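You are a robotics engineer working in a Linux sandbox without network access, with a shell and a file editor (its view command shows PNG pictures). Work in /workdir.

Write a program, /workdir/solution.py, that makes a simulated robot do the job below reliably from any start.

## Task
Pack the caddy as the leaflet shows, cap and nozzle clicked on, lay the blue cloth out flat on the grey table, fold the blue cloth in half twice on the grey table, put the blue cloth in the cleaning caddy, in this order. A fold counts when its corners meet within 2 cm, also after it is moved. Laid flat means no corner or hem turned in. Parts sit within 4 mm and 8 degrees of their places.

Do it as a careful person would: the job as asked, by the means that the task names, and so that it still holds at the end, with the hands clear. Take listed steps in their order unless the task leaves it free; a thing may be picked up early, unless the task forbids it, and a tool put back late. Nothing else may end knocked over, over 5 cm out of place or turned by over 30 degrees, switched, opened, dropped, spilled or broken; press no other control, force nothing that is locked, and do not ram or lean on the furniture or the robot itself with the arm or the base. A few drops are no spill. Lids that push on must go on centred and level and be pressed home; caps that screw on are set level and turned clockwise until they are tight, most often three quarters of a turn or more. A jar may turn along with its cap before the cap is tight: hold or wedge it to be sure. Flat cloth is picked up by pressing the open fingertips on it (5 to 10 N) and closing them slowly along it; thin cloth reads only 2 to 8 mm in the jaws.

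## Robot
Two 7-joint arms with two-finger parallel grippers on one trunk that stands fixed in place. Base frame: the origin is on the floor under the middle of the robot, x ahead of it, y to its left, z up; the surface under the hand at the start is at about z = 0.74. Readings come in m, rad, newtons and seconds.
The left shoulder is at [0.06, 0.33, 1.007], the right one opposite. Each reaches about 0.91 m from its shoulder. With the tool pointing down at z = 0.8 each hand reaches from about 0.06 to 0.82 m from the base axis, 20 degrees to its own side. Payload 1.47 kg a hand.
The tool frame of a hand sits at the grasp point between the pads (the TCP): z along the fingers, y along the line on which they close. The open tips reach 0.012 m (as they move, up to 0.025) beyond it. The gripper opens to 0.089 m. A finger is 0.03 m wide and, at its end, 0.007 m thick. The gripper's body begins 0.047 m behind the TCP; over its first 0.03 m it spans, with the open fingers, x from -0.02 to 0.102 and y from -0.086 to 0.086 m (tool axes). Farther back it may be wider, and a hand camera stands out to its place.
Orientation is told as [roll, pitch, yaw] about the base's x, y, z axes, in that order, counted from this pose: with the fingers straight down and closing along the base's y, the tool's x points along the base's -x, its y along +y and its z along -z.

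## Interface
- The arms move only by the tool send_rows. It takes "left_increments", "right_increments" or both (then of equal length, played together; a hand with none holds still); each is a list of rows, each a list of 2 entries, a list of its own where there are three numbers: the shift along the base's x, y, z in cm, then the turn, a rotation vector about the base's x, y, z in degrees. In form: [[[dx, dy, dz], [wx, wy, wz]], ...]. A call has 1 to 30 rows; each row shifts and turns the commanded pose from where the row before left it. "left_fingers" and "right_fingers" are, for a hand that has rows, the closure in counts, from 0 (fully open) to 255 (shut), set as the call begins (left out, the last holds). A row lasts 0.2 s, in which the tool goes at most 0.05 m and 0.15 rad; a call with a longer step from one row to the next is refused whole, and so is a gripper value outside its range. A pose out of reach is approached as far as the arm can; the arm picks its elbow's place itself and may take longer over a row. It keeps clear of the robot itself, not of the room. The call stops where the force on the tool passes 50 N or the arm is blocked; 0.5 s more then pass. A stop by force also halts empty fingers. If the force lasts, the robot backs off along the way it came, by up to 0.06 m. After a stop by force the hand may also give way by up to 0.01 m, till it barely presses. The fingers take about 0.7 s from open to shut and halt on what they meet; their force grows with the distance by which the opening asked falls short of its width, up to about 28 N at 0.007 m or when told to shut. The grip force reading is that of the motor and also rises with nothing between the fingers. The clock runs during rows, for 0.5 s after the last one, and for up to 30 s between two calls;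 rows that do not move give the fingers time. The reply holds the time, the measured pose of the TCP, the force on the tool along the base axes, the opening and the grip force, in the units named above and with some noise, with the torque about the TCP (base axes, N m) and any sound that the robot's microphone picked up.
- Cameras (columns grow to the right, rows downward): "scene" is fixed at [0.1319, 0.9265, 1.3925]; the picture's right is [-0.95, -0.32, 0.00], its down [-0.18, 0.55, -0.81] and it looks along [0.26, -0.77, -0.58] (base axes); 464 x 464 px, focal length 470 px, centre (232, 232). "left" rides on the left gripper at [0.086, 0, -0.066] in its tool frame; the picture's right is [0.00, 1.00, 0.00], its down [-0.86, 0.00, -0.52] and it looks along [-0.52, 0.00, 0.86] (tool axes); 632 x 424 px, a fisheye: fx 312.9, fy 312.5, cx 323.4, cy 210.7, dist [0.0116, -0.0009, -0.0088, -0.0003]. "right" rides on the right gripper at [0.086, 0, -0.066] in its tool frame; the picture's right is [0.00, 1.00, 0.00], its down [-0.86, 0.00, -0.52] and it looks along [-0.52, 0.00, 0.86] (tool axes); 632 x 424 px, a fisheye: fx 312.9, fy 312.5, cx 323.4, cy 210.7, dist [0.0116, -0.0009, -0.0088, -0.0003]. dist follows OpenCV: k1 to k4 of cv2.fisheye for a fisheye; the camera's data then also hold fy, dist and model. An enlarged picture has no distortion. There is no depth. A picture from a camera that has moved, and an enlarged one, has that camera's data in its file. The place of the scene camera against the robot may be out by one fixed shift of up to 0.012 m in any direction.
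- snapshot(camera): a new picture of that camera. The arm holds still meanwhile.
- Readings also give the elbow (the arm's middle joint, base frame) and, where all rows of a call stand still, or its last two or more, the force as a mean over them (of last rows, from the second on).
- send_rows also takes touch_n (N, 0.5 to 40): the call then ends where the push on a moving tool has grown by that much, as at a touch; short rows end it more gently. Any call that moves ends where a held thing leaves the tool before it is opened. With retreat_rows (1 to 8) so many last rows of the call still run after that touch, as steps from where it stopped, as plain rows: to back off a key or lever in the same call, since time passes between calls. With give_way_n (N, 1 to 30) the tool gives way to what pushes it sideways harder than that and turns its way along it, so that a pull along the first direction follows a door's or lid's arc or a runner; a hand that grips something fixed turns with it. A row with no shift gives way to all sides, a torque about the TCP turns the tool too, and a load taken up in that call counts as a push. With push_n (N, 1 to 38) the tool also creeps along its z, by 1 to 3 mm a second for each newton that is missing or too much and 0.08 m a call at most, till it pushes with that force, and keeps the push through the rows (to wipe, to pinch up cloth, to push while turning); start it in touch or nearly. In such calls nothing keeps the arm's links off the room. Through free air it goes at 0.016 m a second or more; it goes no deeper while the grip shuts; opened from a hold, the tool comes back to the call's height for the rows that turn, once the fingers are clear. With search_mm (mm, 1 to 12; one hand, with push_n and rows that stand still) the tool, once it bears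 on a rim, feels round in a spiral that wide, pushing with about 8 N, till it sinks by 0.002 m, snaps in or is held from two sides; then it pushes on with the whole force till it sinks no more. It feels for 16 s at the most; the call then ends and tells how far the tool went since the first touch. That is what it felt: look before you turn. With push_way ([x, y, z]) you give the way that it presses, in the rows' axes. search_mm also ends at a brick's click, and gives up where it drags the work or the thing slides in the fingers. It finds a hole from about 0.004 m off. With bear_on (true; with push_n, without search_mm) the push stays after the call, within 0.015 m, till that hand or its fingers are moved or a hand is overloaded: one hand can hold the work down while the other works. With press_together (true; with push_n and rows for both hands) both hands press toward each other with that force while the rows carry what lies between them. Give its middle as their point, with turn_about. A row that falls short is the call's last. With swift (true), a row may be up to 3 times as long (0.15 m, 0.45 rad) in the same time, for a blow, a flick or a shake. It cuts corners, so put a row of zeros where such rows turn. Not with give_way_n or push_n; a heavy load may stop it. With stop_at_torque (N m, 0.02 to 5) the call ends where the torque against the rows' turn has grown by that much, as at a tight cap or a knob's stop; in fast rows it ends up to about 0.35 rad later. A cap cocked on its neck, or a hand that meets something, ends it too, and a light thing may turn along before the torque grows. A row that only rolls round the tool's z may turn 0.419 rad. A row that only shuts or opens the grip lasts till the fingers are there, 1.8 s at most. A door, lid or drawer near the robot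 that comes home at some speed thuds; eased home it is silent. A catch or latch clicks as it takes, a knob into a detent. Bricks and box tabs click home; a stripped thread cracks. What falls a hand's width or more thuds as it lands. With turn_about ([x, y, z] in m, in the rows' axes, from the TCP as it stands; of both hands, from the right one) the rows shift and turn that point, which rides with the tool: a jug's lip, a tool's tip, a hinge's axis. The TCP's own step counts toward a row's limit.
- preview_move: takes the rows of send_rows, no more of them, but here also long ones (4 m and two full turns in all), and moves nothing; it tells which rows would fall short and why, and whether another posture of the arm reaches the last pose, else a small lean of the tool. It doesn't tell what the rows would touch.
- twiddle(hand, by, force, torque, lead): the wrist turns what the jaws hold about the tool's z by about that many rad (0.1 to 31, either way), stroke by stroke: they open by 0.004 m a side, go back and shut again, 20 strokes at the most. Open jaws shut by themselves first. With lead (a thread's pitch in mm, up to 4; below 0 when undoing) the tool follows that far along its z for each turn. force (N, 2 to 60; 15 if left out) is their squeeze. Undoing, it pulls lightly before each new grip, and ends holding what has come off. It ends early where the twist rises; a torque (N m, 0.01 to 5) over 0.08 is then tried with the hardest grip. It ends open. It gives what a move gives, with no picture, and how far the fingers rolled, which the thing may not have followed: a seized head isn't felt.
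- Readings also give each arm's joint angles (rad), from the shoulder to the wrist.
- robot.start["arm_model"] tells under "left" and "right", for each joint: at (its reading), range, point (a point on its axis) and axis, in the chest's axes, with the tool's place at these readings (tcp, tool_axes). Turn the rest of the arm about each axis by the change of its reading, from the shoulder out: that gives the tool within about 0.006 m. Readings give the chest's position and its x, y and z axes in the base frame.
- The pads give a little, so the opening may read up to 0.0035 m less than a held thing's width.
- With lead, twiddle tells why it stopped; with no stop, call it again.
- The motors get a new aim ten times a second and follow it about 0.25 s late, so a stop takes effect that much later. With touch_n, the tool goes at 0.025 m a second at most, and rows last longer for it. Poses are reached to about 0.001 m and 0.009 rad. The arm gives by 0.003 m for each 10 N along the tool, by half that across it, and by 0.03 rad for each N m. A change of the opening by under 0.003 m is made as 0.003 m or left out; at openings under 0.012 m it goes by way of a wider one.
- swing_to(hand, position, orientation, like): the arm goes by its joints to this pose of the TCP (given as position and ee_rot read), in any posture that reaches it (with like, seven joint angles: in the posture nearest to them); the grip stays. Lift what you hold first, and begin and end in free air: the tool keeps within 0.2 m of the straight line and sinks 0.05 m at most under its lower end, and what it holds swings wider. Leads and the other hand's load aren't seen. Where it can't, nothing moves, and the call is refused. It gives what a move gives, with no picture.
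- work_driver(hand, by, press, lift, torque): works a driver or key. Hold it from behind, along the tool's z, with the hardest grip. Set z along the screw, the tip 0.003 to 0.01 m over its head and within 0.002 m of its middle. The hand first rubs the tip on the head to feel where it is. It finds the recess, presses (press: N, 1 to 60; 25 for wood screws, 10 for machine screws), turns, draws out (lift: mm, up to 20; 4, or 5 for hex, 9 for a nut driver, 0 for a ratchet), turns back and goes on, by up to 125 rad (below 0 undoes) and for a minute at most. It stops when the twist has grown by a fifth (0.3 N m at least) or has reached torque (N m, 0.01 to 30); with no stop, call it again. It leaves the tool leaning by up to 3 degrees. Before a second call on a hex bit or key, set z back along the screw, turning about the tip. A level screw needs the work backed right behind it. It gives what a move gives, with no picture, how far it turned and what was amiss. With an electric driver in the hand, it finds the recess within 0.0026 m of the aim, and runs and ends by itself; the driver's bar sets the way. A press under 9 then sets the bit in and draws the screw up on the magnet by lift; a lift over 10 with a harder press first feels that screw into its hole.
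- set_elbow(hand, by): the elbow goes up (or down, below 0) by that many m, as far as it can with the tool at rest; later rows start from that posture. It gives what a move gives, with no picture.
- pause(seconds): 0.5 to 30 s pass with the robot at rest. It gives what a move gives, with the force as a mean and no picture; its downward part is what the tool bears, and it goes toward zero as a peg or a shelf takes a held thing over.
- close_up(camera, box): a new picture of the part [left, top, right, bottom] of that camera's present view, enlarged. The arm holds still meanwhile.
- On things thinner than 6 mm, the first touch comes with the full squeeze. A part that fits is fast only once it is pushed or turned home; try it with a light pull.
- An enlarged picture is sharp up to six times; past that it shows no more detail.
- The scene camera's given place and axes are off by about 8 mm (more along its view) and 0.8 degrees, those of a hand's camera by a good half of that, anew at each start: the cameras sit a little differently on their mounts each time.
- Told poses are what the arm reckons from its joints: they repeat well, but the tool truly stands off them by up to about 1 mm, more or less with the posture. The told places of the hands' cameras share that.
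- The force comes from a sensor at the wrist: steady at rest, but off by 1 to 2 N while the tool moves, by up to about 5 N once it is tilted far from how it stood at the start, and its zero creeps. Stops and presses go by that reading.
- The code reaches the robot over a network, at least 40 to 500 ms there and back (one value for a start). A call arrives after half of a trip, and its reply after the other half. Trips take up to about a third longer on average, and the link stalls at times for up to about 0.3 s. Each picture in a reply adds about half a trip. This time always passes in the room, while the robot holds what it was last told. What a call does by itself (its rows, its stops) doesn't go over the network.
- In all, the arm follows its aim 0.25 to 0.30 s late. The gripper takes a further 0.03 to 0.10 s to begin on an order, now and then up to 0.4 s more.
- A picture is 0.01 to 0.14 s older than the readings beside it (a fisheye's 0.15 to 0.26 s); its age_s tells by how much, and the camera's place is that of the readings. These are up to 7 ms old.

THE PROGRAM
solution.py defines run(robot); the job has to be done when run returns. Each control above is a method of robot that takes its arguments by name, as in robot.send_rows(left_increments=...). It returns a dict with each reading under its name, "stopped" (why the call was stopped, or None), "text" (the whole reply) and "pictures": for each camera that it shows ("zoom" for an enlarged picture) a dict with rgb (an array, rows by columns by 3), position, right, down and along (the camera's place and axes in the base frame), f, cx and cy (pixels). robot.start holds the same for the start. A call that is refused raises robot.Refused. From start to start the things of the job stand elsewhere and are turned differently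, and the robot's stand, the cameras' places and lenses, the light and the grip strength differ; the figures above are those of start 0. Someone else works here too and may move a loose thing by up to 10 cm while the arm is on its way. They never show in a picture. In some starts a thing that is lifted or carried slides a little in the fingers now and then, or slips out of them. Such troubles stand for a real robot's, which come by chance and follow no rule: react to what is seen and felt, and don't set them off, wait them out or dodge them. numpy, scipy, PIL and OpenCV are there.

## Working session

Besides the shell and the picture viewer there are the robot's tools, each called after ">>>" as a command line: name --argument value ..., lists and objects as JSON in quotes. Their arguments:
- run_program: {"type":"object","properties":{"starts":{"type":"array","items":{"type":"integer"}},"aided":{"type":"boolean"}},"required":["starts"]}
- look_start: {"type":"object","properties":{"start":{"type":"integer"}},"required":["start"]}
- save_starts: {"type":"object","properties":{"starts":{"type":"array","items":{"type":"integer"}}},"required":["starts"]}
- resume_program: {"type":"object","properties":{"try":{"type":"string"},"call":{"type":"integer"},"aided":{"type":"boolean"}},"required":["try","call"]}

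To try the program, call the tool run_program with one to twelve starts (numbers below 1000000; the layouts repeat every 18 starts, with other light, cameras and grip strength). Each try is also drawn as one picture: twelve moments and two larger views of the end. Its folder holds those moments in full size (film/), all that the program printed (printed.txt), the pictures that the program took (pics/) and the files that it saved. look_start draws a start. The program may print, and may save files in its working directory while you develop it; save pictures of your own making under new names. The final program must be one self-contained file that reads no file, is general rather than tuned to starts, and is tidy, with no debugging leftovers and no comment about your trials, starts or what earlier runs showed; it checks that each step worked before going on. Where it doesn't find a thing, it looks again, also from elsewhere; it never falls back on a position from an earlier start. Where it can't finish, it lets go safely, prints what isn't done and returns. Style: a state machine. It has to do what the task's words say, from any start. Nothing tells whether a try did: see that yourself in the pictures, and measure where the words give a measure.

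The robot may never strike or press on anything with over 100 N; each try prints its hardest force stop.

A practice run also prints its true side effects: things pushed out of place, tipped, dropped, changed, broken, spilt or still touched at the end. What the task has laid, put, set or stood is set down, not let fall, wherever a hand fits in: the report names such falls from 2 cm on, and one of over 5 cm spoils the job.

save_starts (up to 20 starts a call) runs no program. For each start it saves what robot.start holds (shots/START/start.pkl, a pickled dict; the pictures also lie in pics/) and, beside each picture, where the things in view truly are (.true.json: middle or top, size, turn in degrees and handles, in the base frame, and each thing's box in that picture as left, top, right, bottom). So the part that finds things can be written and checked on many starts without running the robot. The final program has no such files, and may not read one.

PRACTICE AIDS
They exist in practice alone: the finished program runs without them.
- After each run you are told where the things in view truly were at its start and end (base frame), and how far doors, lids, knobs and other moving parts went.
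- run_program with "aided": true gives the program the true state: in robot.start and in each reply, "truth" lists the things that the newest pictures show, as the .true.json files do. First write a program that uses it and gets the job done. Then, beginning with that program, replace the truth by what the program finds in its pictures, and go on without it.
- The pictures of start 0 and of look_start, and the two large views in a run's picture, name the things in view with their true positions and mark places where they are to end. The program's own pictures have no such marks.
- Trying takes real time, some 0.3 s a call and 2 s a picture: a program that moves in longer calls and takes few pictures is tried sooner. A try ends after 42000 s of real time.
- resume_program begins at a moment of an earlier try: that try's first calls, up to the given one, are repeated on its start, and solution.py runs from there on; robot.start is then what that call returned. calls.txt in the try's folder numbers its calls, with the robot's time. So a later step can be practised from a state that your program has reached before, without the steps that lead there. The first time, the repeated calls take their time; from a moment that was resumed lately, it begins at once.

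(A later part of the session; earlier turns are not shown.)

```bash
cd /workdir && cat src/f_cloth.py
```

```text
# ---------------------------------------------------------------- the cloth

CLOTH_SIDE, CLOTH_LEVEL, INSET = 0.35, TABLE + 0.002, 0.018


@dataclass
class Pinch:
    """A place on a hem: the hem's direction from there to the other hand's place, its outward normal, and how much it
    looks like a hem that lies flat. The hand's camera points to the other hand at a corner, elsewhere away from it."""
    point: np.ndarray
    along: np.ndarray
    out: np.ndarray
    score: float
    at_corner: bool

    def pose(self, gap=0.04, outside=0.005):
        """Fingers astride the hem, the outer one on the table, and a little way in from a corner."""
        p = self.point + INSET * self.at_corner * self.along - (gap / 2 - outside) * self.out
        return at_height(p, LOW), tool_axes(azimuth_of(self.along if self.at_corner else -self.along))


@dataclass
class Corner:
    """A corner of the cloth's outline: the two edges that leave it, clockwise and counter-clockwise round the cloth,
    and how much it looks like a corner of the hem that lies flat."""
    point: np.ndarray
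    edges: np.ndarray
    score: float = 1.0

    @property
    def outward(self):
        return -unit(self.edges.sum(0))

    def pinch(self, direction):
        """The place beside the corner on that one of its edges which runs most nearly that way."""
        along = self.edges[(self.edges @ direction).argmax()]
        out = np.cross(along, UP) * np.sign(np.cross(along, UP) @ self.outward)
        return Pinch(self.point, along, out, self.score, True)


def fit_line(points):
    """A point on the best line through the points, and its direction from the first to the last."""
    middle = points.mean(0)
    along = np.linalg.svd(points - middle, full_matrices=False)[2][0]
    return middle, along if along @ (points[-1] - points[0]) > 0 else -along


def meeting_point(first, second):
    (a, along_a), (b, along_b) = first, second
    return a + along_a * np.cross(b - a, along_b)[2] / (np.cross(along_a, along_b)[2] or 1e-9)


class Outline:
    """The cloth's outline in a picture, laid on the table: counter-clockwise, a point to the millimetre."""

    def __init__(self, view, level=CLOTH_LEVEL):
        self.view = view
        blue = cv2.morphologyEx(np.uint8(view.coloured("blue") & ~view.fingers), cv2.MORPH_OPEN, np.ones((3, 3)))
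        contours = cv2.findContours(blue, cv2.RETR_EXTERNAL, cv2.CHAIN_APPROX_NONE)[0]
        pixels = max(contours, key=cv2.contourArea, default=np.zeros((1, 1, 2), int))[:, 0]
        unseen = cv2.dilate(np.uint8(np.pad(view.fingers, 1, constant_values=True)), np.ones((9, 9)))[1:-1, 1:-1]
        points = np.c_[view.on_level(gaussian_filter1d(np.float64(pixels), 1.5, axis=0, mode="wrap"), level),
                       unseen[pixels[:, 1], pixels[:, 0]]]
        area = cv2.contourArea(np.float32(points[:, :2]), oriented=True)
        points = np.r_[points, points[:1]][::1 if area > 0 else -1]
        walked = np.r_[0, np.cumsum(np.minimum(np.linalg.norm(np.diff(points[:, :2], axis=0), axis=1), 0.01))]
        millimetres = np.arange(0, walked[-1] + 1e-9, 0.001)
        points = np.column_stack([np.interp(millimetres, walked, column) for column in points.T])
        self.points, self.seen, self.area = points[:, :3], points[:, 3] < 0.5, abs(area)

    def stretch(self, start, first, last):
        """The points from so many millimetres along the outline to so many, either way."""
        steps = (start + np.arange(first, last, np.sign(last - first))) % len(self.points)
        return self.points[steps][self.seen[steps]]

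    def unevenness(self, points):
        """How much the cloth's shade varies over those points; creases and ridges make it vary."""
        shade = self.view.sample(self.view.rgb[..., 2], points)
        shade = shade[shade > 0]
        return shade.std() / shade.mean() if len(shade) else 1.0

    def hem_at(self, index, spin):
        """The place at that point for a hand that comes along the outline counter-clockwise (1) or clockwise (-1)."""
        points = self.stretch(index, -25 * spin, 40 * spin)
        if len(points) < 45:
            return None
        middle, ahead = fit_line(points)
        out = spin * np.cross(ahead, UP)
        point = middle + (self.points[index % len(self.points)] - middle) @ ahead * ahead
        offsets = np.array(list(product(np.linspace(-0.02, 0.02, 6), np.linspace(-0.04, -0.004, 6))))
        score = 1 - np.abs((points - middle) @ out).max() / 0.005 - 4 * self.unevenness(point + offsets @ [ahead, out])
        return Pinch(point, -ahead, out, score, False)

    def corner_at(self, index, near=4, far=22):
        sides = [self.stretch(index, way * near, way * far) for way in (-1, 1)]
        if min(len(side) for side in sides) < 0.4 * (far - near):
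            return None
        lines = [fit_line(side) for side in sides]
        point, edges = meeting_point(*lines), np.array([along for _, along in lines])
        runs = []
        for way, along in zip((-1, 1), edges):
            away = self.stretch(index, way * near, way * 120) - point
            astray = np.abs(np.cross(away, along)[:, 2]) > 0.0012 + 0.08 * (away @ along)
            runs.append(away[np.r_[astray, True].argmax() - 1] @ along * ~astray[0])
        blunt = np.linalg.norm(self.points[index] - point) - 2 * self.view.grain(point)
        shares = np.array(list(product(np.linspace(0.004, 0.03, 6), repeat=2)))
        uneven = self.unevenness(point + shares[shares.sum(1) < 0.045] @ edges)
        score = (1 - abs(angle(*edges) - np.pi / 2) / 0.6 - max(blunt, 0) / 0.004 - 4 * uneven
                 - np.clip(1 - np.array(runs) / 0.045, 0, 1).sum())
        return Corner(point, edges, score)

    @cached_property
    def corners(self):
        """The places where the outline turns by about a right angle, the best first."""
        before, after = (unit(way * (np.roll(self.points, -9 * way, 0) - self.points)) for way in (-1, 1))
        turning = np.arctan2(np.cross(before, after)[:, 2], (before * after).sum(1)) * self.seen
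        peaks = np.flatnonzero((turning > 0.75) & (turning == maximum_filter1d(turning, 21, mode="wrap")))
        found = [self.corner_at(index) for index in peaks]
        return sorted((corner for corner in found if corner and corner.score > -2), key=lambda corner: -corner.score)

    def index_of(self, point):
        return int(np.linalg.norm(self.points - point, axis=1).argmin())

    def hollow(self, start, length):
        """How deep the deepest bay is in a stretch of the outline; a free hem has none."""
        points = np.float32(self.stretch(start, 0, length)[::5, :2])
        hull = cv2.convexHull(points)
        return max((cv2.pointPolygonTest(hull, (float(x), float(y)), True) for x, y in points), default=1.0)

    def corner_near(self, point, outward, within):
        """The best corner near that point which faces about that way."""
        near = [corner for corner in self.corners
                if np.linalg.norm((corner.point - point)[:2]) < within and angle(corner.outward, outward) < 0.7]
        return max(near, key=lambda corner: corner.score - 25 * np.linalg.norm((corner.point - point)[:2]),
                   default=None)

    def pinch_near(self, expected, within):
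        """The same kind of place to pinch as the expected one, near it and turned about the same way."""
        if expected.at_corner:
            corner = (self.corner_near(expected.point, expected.out - expected.along, within)
                      or self.square_corner(Corner(expected.point, np.array([expected.along, -expected.out])), 0.015))
            return corner and corner.pinch(expected.along)
        seen = self.hem_at(self.index_of(expected.point), int(np.sign(np.cross(expected.along, expected.out)[2])))
        fits = seen and np.linalg.norm(seen.point - expected.point) < within and angle(seen.out, expected.out) < 0.5
        return seen if fits else None

    def square_corner(self, expected, within):
        """Where two straight sides would meet near the expected corner, whether or not its tip is curled."""
        near = np.linalg.norm(self.points - expected.point, axis=1) < within + 0.03
        tip = int(np.where(near, self.points @ expected.outward, -9).argmax())
        corner = self.corner_at(tip, 20, 60) if near.any() else None
        fits = corner and np.linalg.norm(corner.point - expected.point) < within and abs(np.dot(*corner.edges)) < 0.3
        return corner if fits else None

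    def distance_to(self, point):
        return np.linalg.norm(self.points - point, axis=1).min()

    @cached_property
    def quad(self):
        """The outline taken as four straight sides, if it is all in view."""
        if self.area < 0.01 or self.seen.mean() < 0.9:
            return None
        box = cv2.boxPoints(cv2.minAreaRect(np.float32(self.points[:, :2])))
        ends = np.sort([(self.points[:, :2] @ way).argmax() for way in box - box.mean(0)])
        lengths = (np.roll(ends, -1) - ends) % len(self.points)
        sides = [self.stretch(end, 3, max(length - 3, 4)) for end, length in zip(ends, lengths)]
        if min(len(side) for side in sides) < 60:
            return None
        lines = [fit_line(side[len(side) // 8:-len(side) // 8]) for side in sides]
        points = np.array([meeting_point(lines[i - 1], lines[i]) for i in range(4)])
        dents = [np.cross(along, side - middle)[:, 2].max() for side, (middle, along) in zip(sides, lines)]
        return Quad(points, self.points[ends], np.array(dents))


@dataclass
class Quad:
    """Four sides, counter-clockwise: where they meet, the outline's tips there, and how far each is dented."""
    points: np.ndarray
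    tips: np.ndarray
    dents: np.ndarray

    @property
    def centre(self):
        return self.points.mean(0)

    @property
    def lengths(self):
        return np.linalg.norm(np.roll(self.points, -1, 0) - self.points, axis=1)

    def corner(self, direction):
        """The corner that lies most nearly that way from the middle."""
        i = int((unit(self.points - self.centre) @ direction).argmax())
        return Corner(self.points[i], unit(self.points[[i - 1, (i + 1) % 4]] - self.points[i]))

    def normal(self, direction):
        """The outward normal of the side that faces most nearly that way."""
        normals = unit(np.cross(np.roll(self.points, -1, 0) - self.points, UP))
        return normals[(normals @ direction).argmax()]

    def pinches(self, out):
        """The hands' places at the two ends of the side with that normal."""
        line = np.cross(out, UP)
        return {hand: self.corner(out + side * line).pinch(-side * line) for hand, side in SIDE.items()}

    def skew(self, out):
        """How far the side with that normal is shifted against the opposite one, towards the left hand's end."""
        left, right = (pinch.point for pinch in self.pinches(out).values())
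        far_right, far_left = (pinch.point for pinch in self.pinches(-out).values())
        return (left + right - far_left - far_right) @ unit(far_left - far_right) / 2

    def measures(self, long, short, within):
        """Whether the sides are straight and of those lengths."""
        expected = np.array([long, short] * 2)
        off = min(np.abs(self.lengths - sides).max() for sides in (expected, expected[::-1]))
        return off < within and self.dents.max() < 0.6 * within

    def is_flat(self, within):
        """A hem that is turned in shortens two sides; a corner that is turned in leaves a dent."""
        full_sized = self.lengths.min() > CLOTH_SIDE - within and self.lengths.max() < CLOTH_SIDE + 0.02
        return full_sized and self.dents.max() < within


# ---------------------------------------------------------------- how to handle the cloth

HANG, LOW = 1.12, TABLE + 0.0275
LAYING = [(-0.2335, HANG), (-0.2335, 1.1), (-0.18, 1.076), (-0.135, 1.058), (-0.1, 1.038), (0.0915, 0.82),
          (0.1315, 0.804)]
BRUSHING = [(0.1, HANG + 0.005), (0.1, 1.096), (0.07, 1.078), (0.0, 1.066), (-0.1, 1.05), (-0.16, 1.04), (-0.2, 1.09)]
HALVING = [(0.065, HANG + 0.005), (0.062, 1.096), (0.035, 1.078), (-0.04, 1.066), (-0.075, 1.052), (-0.11, 1.03),
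           (-0.2, 0.915), (-0.16, 0.885), (-0.12, 0.845)]
TAKE_FROM_SIDE, TAKE_APART, OVERHANG = 0.014, 0.127, 0.019
STOWING = [(-0.141, 1.15), (-0.141, 1.04), (-0.141, 0.99), (-0.111, 0.965), (-0.061, 0.93), (0.055, 0.818),
           (0.083, 0.794)]


@dataclass
class Hem:
    """A hem stretched between the hands: a point that its middle passes over, the direction to the left hand,
    its outward normal, half the distance between the hands, and the hand, if any, that holds it short of a corner."""
    middle: np.ndarray
    line: np.ndarray
    out: np.ndarray
    half: float = 0.157
    short_hand: str = None

    def poses(self, along, z):
        """Both hands' poses at that distance outward and that height; they lean forward where the reach is long."""
        poses = {}
        for hand, side in SIDE.items():
            p = at_height(self.middle + side * self.half * self.line + along * self.out, z)
            reaching = np.clip(2.5 * (np.hypot(p[0], p[1] - 0.33 * side) - 0.6) + z - HANG, 0, 0.4)
            camera = side * self.line * (1 if hand == self.short_hand else -1)
            poses[hand] = p, turn([0, -reaching, 0]) @ tool_axes(azimuth_of(camera))
        return poses

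    def routes(self, stations):
        return {hand: [self.poses(*station)[hand] for station in stations] for hand in HANDS}

    def border(self, first, last):
        """Points over the ground that the cloth covers between two stations."""
        points = box_points((first, last), (-self.half - 0.018, self.half + 0.018), (0, 0), 0.02)
        return self.middle + points @ [self.out, self.line, UP]


def hands_apart(poses):
    """The least distance between the two hands while they pinch."""
    left, right = (p + hand_shape(0.0, 0.05)[1] @ R.T for p, R in poses.values())
    return np.linalg.norm(left[:, None] - right, axis=-1).min()


def holding_poses(pinches):
    """The hands' poses once both have pinched; and the hand, if the places are so close that one is needed,
    that goes first and draws its corner back to make room."""
    poses, first = {hand: pinches[hand].pose() for hand in HANDS}, "right" if pinches["right"].at_corner else "left"
    if hands_apart(poses) > 0.04:
        return poses, None
    p, R = poses[first]
    return poses | {first: (p - 0.04 * pinches[first].along + 0.03 * UP, R)}, first


def wheeling(starts, ends):
    """Routes that take both hands from one pair of poses to another, wheeling round the point between them."""
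    middles = [(poses["left"][0] + poses["right"][0]) / 2 for poses in (starts, ends)]
    spans = [(poses["left"][0] - poses["right"][0]) / 2 for poses in (starts, ends)]
    swing = (azimuth_of(spans[1]) - azimuth_of(spans[0]) + np.pi) % (2 * np.pi) - np.pi
    routes = {hand: [] for hand in HANDS}
    for share, (hand, side) in product(np.linspace(0, 1, 7)[1:], SIDE.items()):
        half = np.interp(share, (0, 1), np.linalg.norm(spans, axis=1)) * heading(azimuth_of(spans[0]) + share * swing)
        R = turn(share * rotvec(ends[hand][1] @ starts[hand][1].T)) @ starts[hand][1]
        routes[hand].append((middles[0] + share * (middles[1] - middles[0]) + side * half, R))
    return routes


def hoisting(poses, hem):
    """Routes from the table up to where the cloth hangs before it is laid out."""
    lifted = {hand: (p + 0.05 * UP, R) for hand, (p, R) in poses.items()}
    return {hand: [lifted[hand]] + route for hand, route in wheeling(lifted, hem.poses(*LAYING[0])).items()}


def peeling(poses, centre, strip):
    """Routes that peel the flat cloth off the table by a hem, and bring it to where it hangs before the first fold."""
    span = poses["left"][0] - poses["right"][0]
    line, half = unit(at_height(span, 0)), np.linalg.norm(span) / 2
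    lifted = Hem(centre, line, np.cross(UP, line), half)
    to_middle_line = -centre[1] * lifted.out[1]
    rising = lifted.routes([(0.07, 1.0), (max(to_middle_line, 0.04), HANG + 0.01)])
    hanging = replace(strip, half=half).poses(*HALVING[0])
    turning = wheeling({hand: route[-1] for hand, route in rising.items()}, hanging)
    return {hand: [(p + 0.03 * UP, R)] + rising[hand] + turning[hand] for hand, (p, R) in poses.items()}


def by_tip(tip, R, gap, side):
    """The tool's place when the end of the pad on that side is at the tip."""
    return tip - tip_length(gap) * R[:, 2] - gap / 2 * R[:, 1] * np.sign(R[:, 1] @ side)


def side_by_side(corner, end, open_side):
    """For each hand, its place on the end of a strip and its camera's direction, away from the other hand."""
    first = "left" if open_side[1] > 0 else "right"
    return {first: (corner - TAKE_FROM_SIDE * open_side, open_side),
            other(first): (corner - (TAKE_FROM_SIDE + TAKE_APART) * open_side, -open_side)}


def under_edge(x, y, z, lean=30, gap=0.08):
    """The right hand's pose, leaning over the table's edge by so many degrees, with its lower pad's end there."""
    R = turn([0, -np.radians(lean), 0]) @ tool_axes(-np.pi / 2)
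    return by_tip(np.array([x, y, z]), R, gap, -heading(0)), R


class ClothPlanner:
    """Chooses where on the table the cloth is handled, and from which side."""

    def __init__(self, body, room):
        self.arms, self.room = body.arms, room
        heights = room.heights(with_cloth=False)
        self.obstacles = Obstacles(heights)
        bare = np.uint8((heights < TABLE + 0.004) & (GRID[..., 0] < FAR_EDGE - 0.05))
        inside, outside = (cv2.distanceTransform(mask, cv2.DIST_L2, 5) for mask in (bare, 1 - bare))
        self.free = CELL * (inside - outside)

    def has_room(self, p, R, gap):
        """For each pose, whether the hand keeps clear of what stands on the table."""
        fingers, rest = hand_shape(0.0, gap)
        return ((self.obstacles.clearance(p + 0.004 * UP, R, fingers, 0.0025) > 0)
                & (self.obstacles.clearance(p, R, rest, 0.008) > 0))

    def free_run(self, p, R, shifts):
        """How many of those shifts, from the first on, a hand that is open to pinch can make."""
        return int(np.r_[self.has_room(p + shifts, np.array([R] * len(shifts)), 0.04), False].argmin())

    def ease(self, options, gap=0.05, apart=0.0):
        """For each option, a route for each hand in it: the joints' slack, less where a hand comes too near something
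        or the arms too near each other; below zero it can't be done."""
        eases, spines = [], []
        for hand in options[0]:
            p, R = (np.array(column) for column in zip(*(pose for option in options for pose in option[hand])))
            q = self.arms[hand].postures(p, R)
            slack = np.minimum(self.arms[hand].slack(q), 0.3)
            ease = np.where(self.has_room(p, R, gap), slack, -0.5).reshape(len(options), -1)
            wraps = (np.abs(np.diff(q[:, 6].reshape(ease.shape), axis=1)) > np.pi).any(1)
            eases.append(np.where(wraps, -0.5, ease.min(1)))
            spines.append(self.arms[hand].spine(q))
        if len(spines) == 2:
            distances = np.linalg.norm(spines[0][:, :, None] - spines[1][:, None], axis=-1)
            eases.append(8 * (distances.reshape(len(options), -1).min(1) - apart))
        return np.min(eases, axis=0)

    def room_for(self, points):
        return float(look_up(self.free, points).min())

    def flat_place(self, way):
        """Where to lay the cloth, away from the robot (1) or towards it (-1), and how much room it has there."""
        hems = [Hem(np.array([x, y, TABLE]), heading(yaw + np.pi / 2), way * heading(yaw)) for x, y, yaw in
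                product(np.arange(0.43, 0.545, 0.01), np.arange(-0.13, 0.17, 0.005), np.radians(range(-24, 25, 6)))]
        rooms = np.array([self.room_for(hem.border(-0.19, 0.18)) for hem in hems])
        merits = np.minimum(rooms, 0.035) - [0.08 * abs(hem.middle[0] - 0.46) + 0.03 * abs(hem.middle[1])
                                             + 0.015 * abs(hem.line[0]) for hem in hems]
        best = np.argsort(-merits)[:60]
        eases = self.ease([hems[i].routes(LAYING[::2] + [(0.185, 0.804)]) for i in best])
        i = best[np.argmax(merits[best] + 0.04 * eases - (eases < 0.03))]
        return hems[i], rooms[i]

    def strip_place(self):
        """Where the open side of the once folded cloth is to lie, so that the hands can then work side by side on it
        and push it to where the right hand can reach under the table's edge."""
        hems = []
        turns = np.radians(range(66, 85, 3))
        for x, y, turned in product(np.arange(0.41, 0.48, 0.015), np.arange(-0.09, 0.15, 0.015), turns):
            out = -heading(turned)
            hems.append(Hem(np.array([x, y, TABLE]) + CLOTH_SIDE / 4 * out, heading(turned + np.pi / 2), out))
        exits = np.array([hem.middle + (NEAR_EDGE - hem.middle[0]) / hem.line[0] * hem.line for hem in hems])
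        rooms = np.array([self.room_for(np.r_[hem.border(-0.2, 0.05), np.linspace(point, point - 0.19 * hem.out, 10)])
                          for hem, point in zip(hems, exits)])
        merits = 8 * np.minimum(rooms, 0.03) - 5 * np.maximum(-0.04 - exits[:, 1], 0)
        best = np.argsort(-merits, kind="stable")[:max((merits > 0.12).sum(), 30)]
        hems = [hems[i] for i in best]
        halving = self.ease([hem.routes(HALVING[:1] + HALVING[4::2] + [(0.01, 0.81)]) for hem in hems], apart=0.15)
        quartering = self.ease([{hand: [(at_height(place + along * hem.line, z), tool_axes(azimuth_of(camera)))
                                        for along, z in ((-0.18, LOW), (0, 0.89), (0.19, LOW + 0.01))]
                                 for hand, (place, camera) in side_by_side(hem.middle, hem.line, hem.out).items()}
                                for hem in hems])
        return hems[np.argmax(np.minimum(halving, quartering) + merits[best])]

    def side_to_lift(self, quad, strip):
        """The normal of the hem for the first fold. A cloth is never quite square: the hem should be one whose skew
        leaves the lower layer standing out at the strip's far end, where the second fold takes both layers."""
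        near, right, left = (quad.normal(heading(azimuth)) for azimuth in (np.pi, -np.pi / 2, np.pi / 2))
        if quad.skew(near) > -0.002:
            return near
        options = []
        for out in (right, left):
            poses = {hand: pinch.pose() for hand, pinch in quad.pinches(out).items()}
            options.append({hand: [poses[hand]] + route for hand, route in peeling(poses, quad.centre, strip).items()})
        return (near, right, left)[np.argmax([0.02, *np.minimum(self.ease(options, 0.04, 0.11), 0.09)])]

    def stowing(self):
        """The right hand's poses that draw the cloth, hanging by its open corner, along a diagonal of the caddy's tray,
        and the way that it goes. The cloth lands the same way up as it lay, or its layers would slide apart."""
        caddy, options = self.room.slabs[CADDY], []
        tray = caddy.place(CADDY.pockets[0].mean(0))
        for tilt, across in product(np.radians([33, 22, 10]), (1, -1)):
            way = unit(caddy.place([across, -1, 0]) - caddy.centre)
            start, aside = tray - (0.044 - 0.066 * tilt) * np.cross(UP, way), 0.027 * unit(tray - caddy.centre)
            R = tool_axes(azimuth_of(way) + np.pi / 2, tilt)
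            route = [(at_height(start + along * way + aside * (along < 0), z), R) for along, z in STOWING]
            options.append((route, way))
        eases = self.ease([{"right": route} for route, _ in options], 0.03)
        return options[int(np.argmax(np.minimum(eases, 0.15)))]
```

```bash
cd /workdir && cat t/sf.py t/st1.py | head -90; grep -A60 "FIRST_FOLD" runs/055_start114/log.txt | cut -c1-210 | head -70
```

```text
import re,glob,sys
for f in sorted(glob.glob('runs/04[5-9]*/log.txt')+glob.glob('runs/05*/log.txt')+glob.glob('runs/06*/log.txt')):
    if len(sys.argv)>1 and not re.search(sys.argv[1],f): continue
    s=open(f).read()
    a=re.findall(r'CHECK_FIRST_FOLD.*MISS \d+ \d+ (.*)',s); b=re.findall(r'CLOSE_SECOND_FOLD gaps ([\d.]+ [\d.]+).*?top (\d+) (?:MISS \d+ \d+ )?(.*)',s); c=re.findall(r'CHECK_SECOND_FOLD.*SPREAD (xy \d+ 3d \d+ \[\[.*\]\])',s); d=re.findall(r'FINISH.*SPREAD (xy \d+ 3d \d+)',s)
    n=len(re.findall(r' HANG_CLOTH',s))
    if a and b: print(f[5:-8].replace('_start','_').ljust(7),n,re.sub(r'\s+',' ',a[-1]).ljust(24),'|',b[-1][0],b[-1][1],re.sub(r'\s+',' ',b[-1][2].split('] [')[-1])[:14].ljust(14),'|',(c[0].replace(', ',' ') if c else '').ljust(62),d[-1] if d else '')
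import re,glob,numpy as np
for f in sorted(glob.glob('runs/04[5789]*/log.txt')+glob.glob('runs/05*/log.txt')):
    s=open(f).read()
    m=re.findall(r'FINISH.*SPREAD xy (\d+) 3d (\d+) (\[\[.*\]\]) at \[([^\]]*)\]',s)
    y=re.findall(r'slab tan True \[([^\]]*)\] (\d+)',s); c=re.findall(r'confirm True [\d.]+ \[([^\]]*)\] \[([^\]]*)\]',s); w=re.findall(r'stow way (-?\d+) own \[([^\]]*)\] cam (-?\d+)',s)
    if not(m and y and w): continue
    xy,d3,C,at=m[-1]; C=np.array(eval(C))+np.array(at.split(),float)
    cen=1000*np.array(c[-1][1].split(','),float) if c else 1000*np.array(y[-1][0].split(),float)
    a=np.radians(int(y[-1][1])); R=np.array([[np.cos(a),np.sin(a)],[-np.sin(a),np.cos(a)]])
    o=(C[:,:2]-cen[:2])@R.T
    du=118-np.abs(o[:,0]); dv=150+o[:,1]
    print(f[5:-8].ljust(13),'across',w[-1][1].split()[0],'xy',xy.rjust(2),'3d',d3,'to side wall',du.round().astype(int),'to end wall',dv.round().astype(int),'z',(C[:,2]-745).astype(int))
#209 t=478 real=894 FIRST_FOLD gaps 88.9 88.4 apart 400 open 0.98 top 9 C [[276, 181, 1], [285, -161, 1], [632, -175, 1], [626, 170, 5]]
      strip [0.4549 0.0145 0.74  ] turn 75
      holds [('l', 88.9, 1.1386)]
      holds [('r', 88.4, 1.0587)]
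      pinch left C0[0 0] s0.39 #211
      pinch right C1[2 1] s0.27 #212
      holds [('l', 2.4, 0.7662)]
      holds [('r', 2.9, 0.7678)]
#216 t=495 real=960 LAY_HALF gaps 2.4 2.4 apart 302 open 0.12 top 372 C [[250, -88, 356], [577, -178, 354], [590, -173, 32], [249, -128, 38]]
      holds [('l', 2.4, 0.845), ('r', 2.4, 0.8452)]
      square C3[-1  0] s0.31 blunt 1 96 C [[300, 89, 81], [626, 1, 79], [607, -129, 3], [274, -34, 1]] #219
      square C2[ 2 -1] s0.64 blunt 0 96 C [[300, 89, 81], [626, 1, 78], [607, -129, 3], [274, -34, 1]] #220
#220 t=501 real=1004 CLOSE_FIRST_FOLD gaps 2.4 2.4 apart 301 open 0.56 top 96 C [[300, 89, 81], [626, 1, 78], [607, -129, 3], [274, -34, 1]]
#222 t=504 real=1023 CHECK_FIRST_FOLD gaps 49.9 49.9 apart 300 open 0.52 top 10 MISS 6 9 [6 3 0] [ 7 -6 -2]
      slab tan True [ 0.4614 -0.4293  0.7692] 197 0.83
      quad len [174 357 177 356] dents [1 1 3 2] tips [2 2 3 4] ['--', 'C0[ 0 -1]', 'C2[3 0]', '--'] #225
#225 t=510 real=1034 SECOND_FOLD gaps 88.9 88.9 apart 439 open 0.52 top 10 MISS 6 9 [6 3 0] [ 7 -6 -2]
      holds [('l', 7.7, 0.7666), ('r', 13.6, 0.769)]
#232 t=527 real=1106 CLOSE_SECOND_FOLD gaps 7.7 13.6 apart 125 open 0.47 top 21 MISS 7 17 [7 2 0] [ -3  -5 -17]
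      square C0[0 3] s0.01 blunt 1 89 MISS 7 27 [7 3 0] [  9  -4 -26] #234
#237 t=535 real=1174 CHECK_SECOND_FOLD gaps 29.7 29.7 apart 246 open 0.27 top 19 SPREAD xy 8 3d 14 [[-3, -4, 1], [-2, 2, 6], [0, 3, 13], [4, -1, 0]] at [267 -38 741]
      slab tan True [ 0.4606 -0.4283  0.7692] 197 0.98
      quad len [177 180 181 180] dents [0 2 0 1] tips [2 2 2 2] ['--', '--', 'C0[-1  1]', '--'] #240
#240 t=541 real=1182 PUSH_TO_EDGE gaps 88.9 88.9 apart 468 open 0.27 top 19 SPREAD xy 8 3d 14 [[-3, -4, 1], [-2, 2, 6], [0, 3, 13], [4, -1, 0]] at [267 -38 741]
      overhang [209 -37] expected [205 -31] tip [  0 -16   0] C [[209, -34, 742], [210, -28, 746], [211, -26, 753], [216, -30, 741]] #246
      overhang [182 -32] expected [181 -31] tip [  0 -21   0] C [[181, -30, 742], [183, -23, 746], [184, -21, 754], [188, -25, 741]] #248
#248 t=558 real=1231 TAKE_FOLDED gaps 88.9 80.1 apart 167 open 0.26 top 22 SPREAD xy 9 3d 15 [[-3, -5, 1], [-1, 2, 5], [0, 4, 13], [4, 0, 0]] at [184 -25 741]
      holds [('r', 4.4, 0.8372)]
#256 t=570 real=1336 HOIST_FOLDED gaps 88.9 4.4 apart 168 open 0.22 top 102 SPREAD xy 8 3d 16 [[-2, -3, 11], [-1, 1, 12], [-2, 3, 14], [6, 0, 0]] at [227 -10 829]
#258 t=576 real=1387 STOW_FOLDED gaps 88.9 4.4 apart 356 open 0.09 top 417 SPREAD xy 7 3d 14 [[0, -3, 12], [1, 1, 13], [1, 3, 14], [-1, -1, 0]] at [ 312  -10 1143]
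      stow way 151 own [ 1. -1.] cam -118 ease 0.30
      holds [('r', 4.0, 1.1489)]
      confirm True 0.88 [ 0.4601 -0.4289  0.769 ] [0.458, -0.428, 0.755]
#264 t=597 real=1527 CHECK_STOWED gaps 88.9 35.2 apart 690 open 0.27 top 24 SPREAD xy 9 3d 18 [[-4, 4, 2], [0, 1, 9], [2, -3, 18], [1, -1, 0]] at [ 336 -336  746]
      change_posture right [ 0.392  -0.3948  1.0203] [-0.229 -0.768 -0.009  2.637  0.091  0.935 -0.276]
#268 t=604 real=1534 FINISH gaps 88.9 88.4 apart 725 open 0.27 top 24 SPREAD xy 9 3d 18 [[-4, 4, 2], [0, 1, 9], [2, -3, 18], [1, -1, 0]] at [ 336 -336  746]
```

```bash
cd /workdir && ls && cat mkf.sh mkp.sh && wc -l src/*
```

```text
__pycache__
exp
lc.sh
lg.sh
mk.sh
mkf.sh
mkp.sh
mkx.sh
mont.py
pics
runs
s2.sh
s3.sh
shots
solution.py
src
src_045
src_047
src_048
src_049
src_051
src_052
src_056
src_0800
src_1130
src_1600
start0
summ.sh
t
tab.py
v
#!/bin/bash
cd /workdir; cat src/a_base.py src/b_sight.py src/c_parts.py src/d_room.py src/e_plan.py src/f_cloth.py src/g_pack.py src/h_fold.py src/i_run.py > solution.py; python3 -m py_compile solution.py
#!/bin/bash
cd /workdir; cat src/a_base.py src/b_*.py src/c_parts.py src/d_room.py src/e_*.py src/f_*.py src/g_*.py src/h_*.py src/i_run.py src/dev.py src/dev2.py "$@" 2>/dev/null > solution.py; python3 -m py_compile solution.py
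   279 src/a_base.py
   255 src/b_sight.py
   446 src/c_parts.py
    14 src/camx.py
   141 src/d_room.py
    40 src/dev.py
    51 src/dev2.py
   183 src/e_plan.py
   430 src/f_cloth.py
   548 src/g_pack.py
   497 src/h_fold.py
    11 src/i_run.py
    57 src/xlib.py
  2952 total
```

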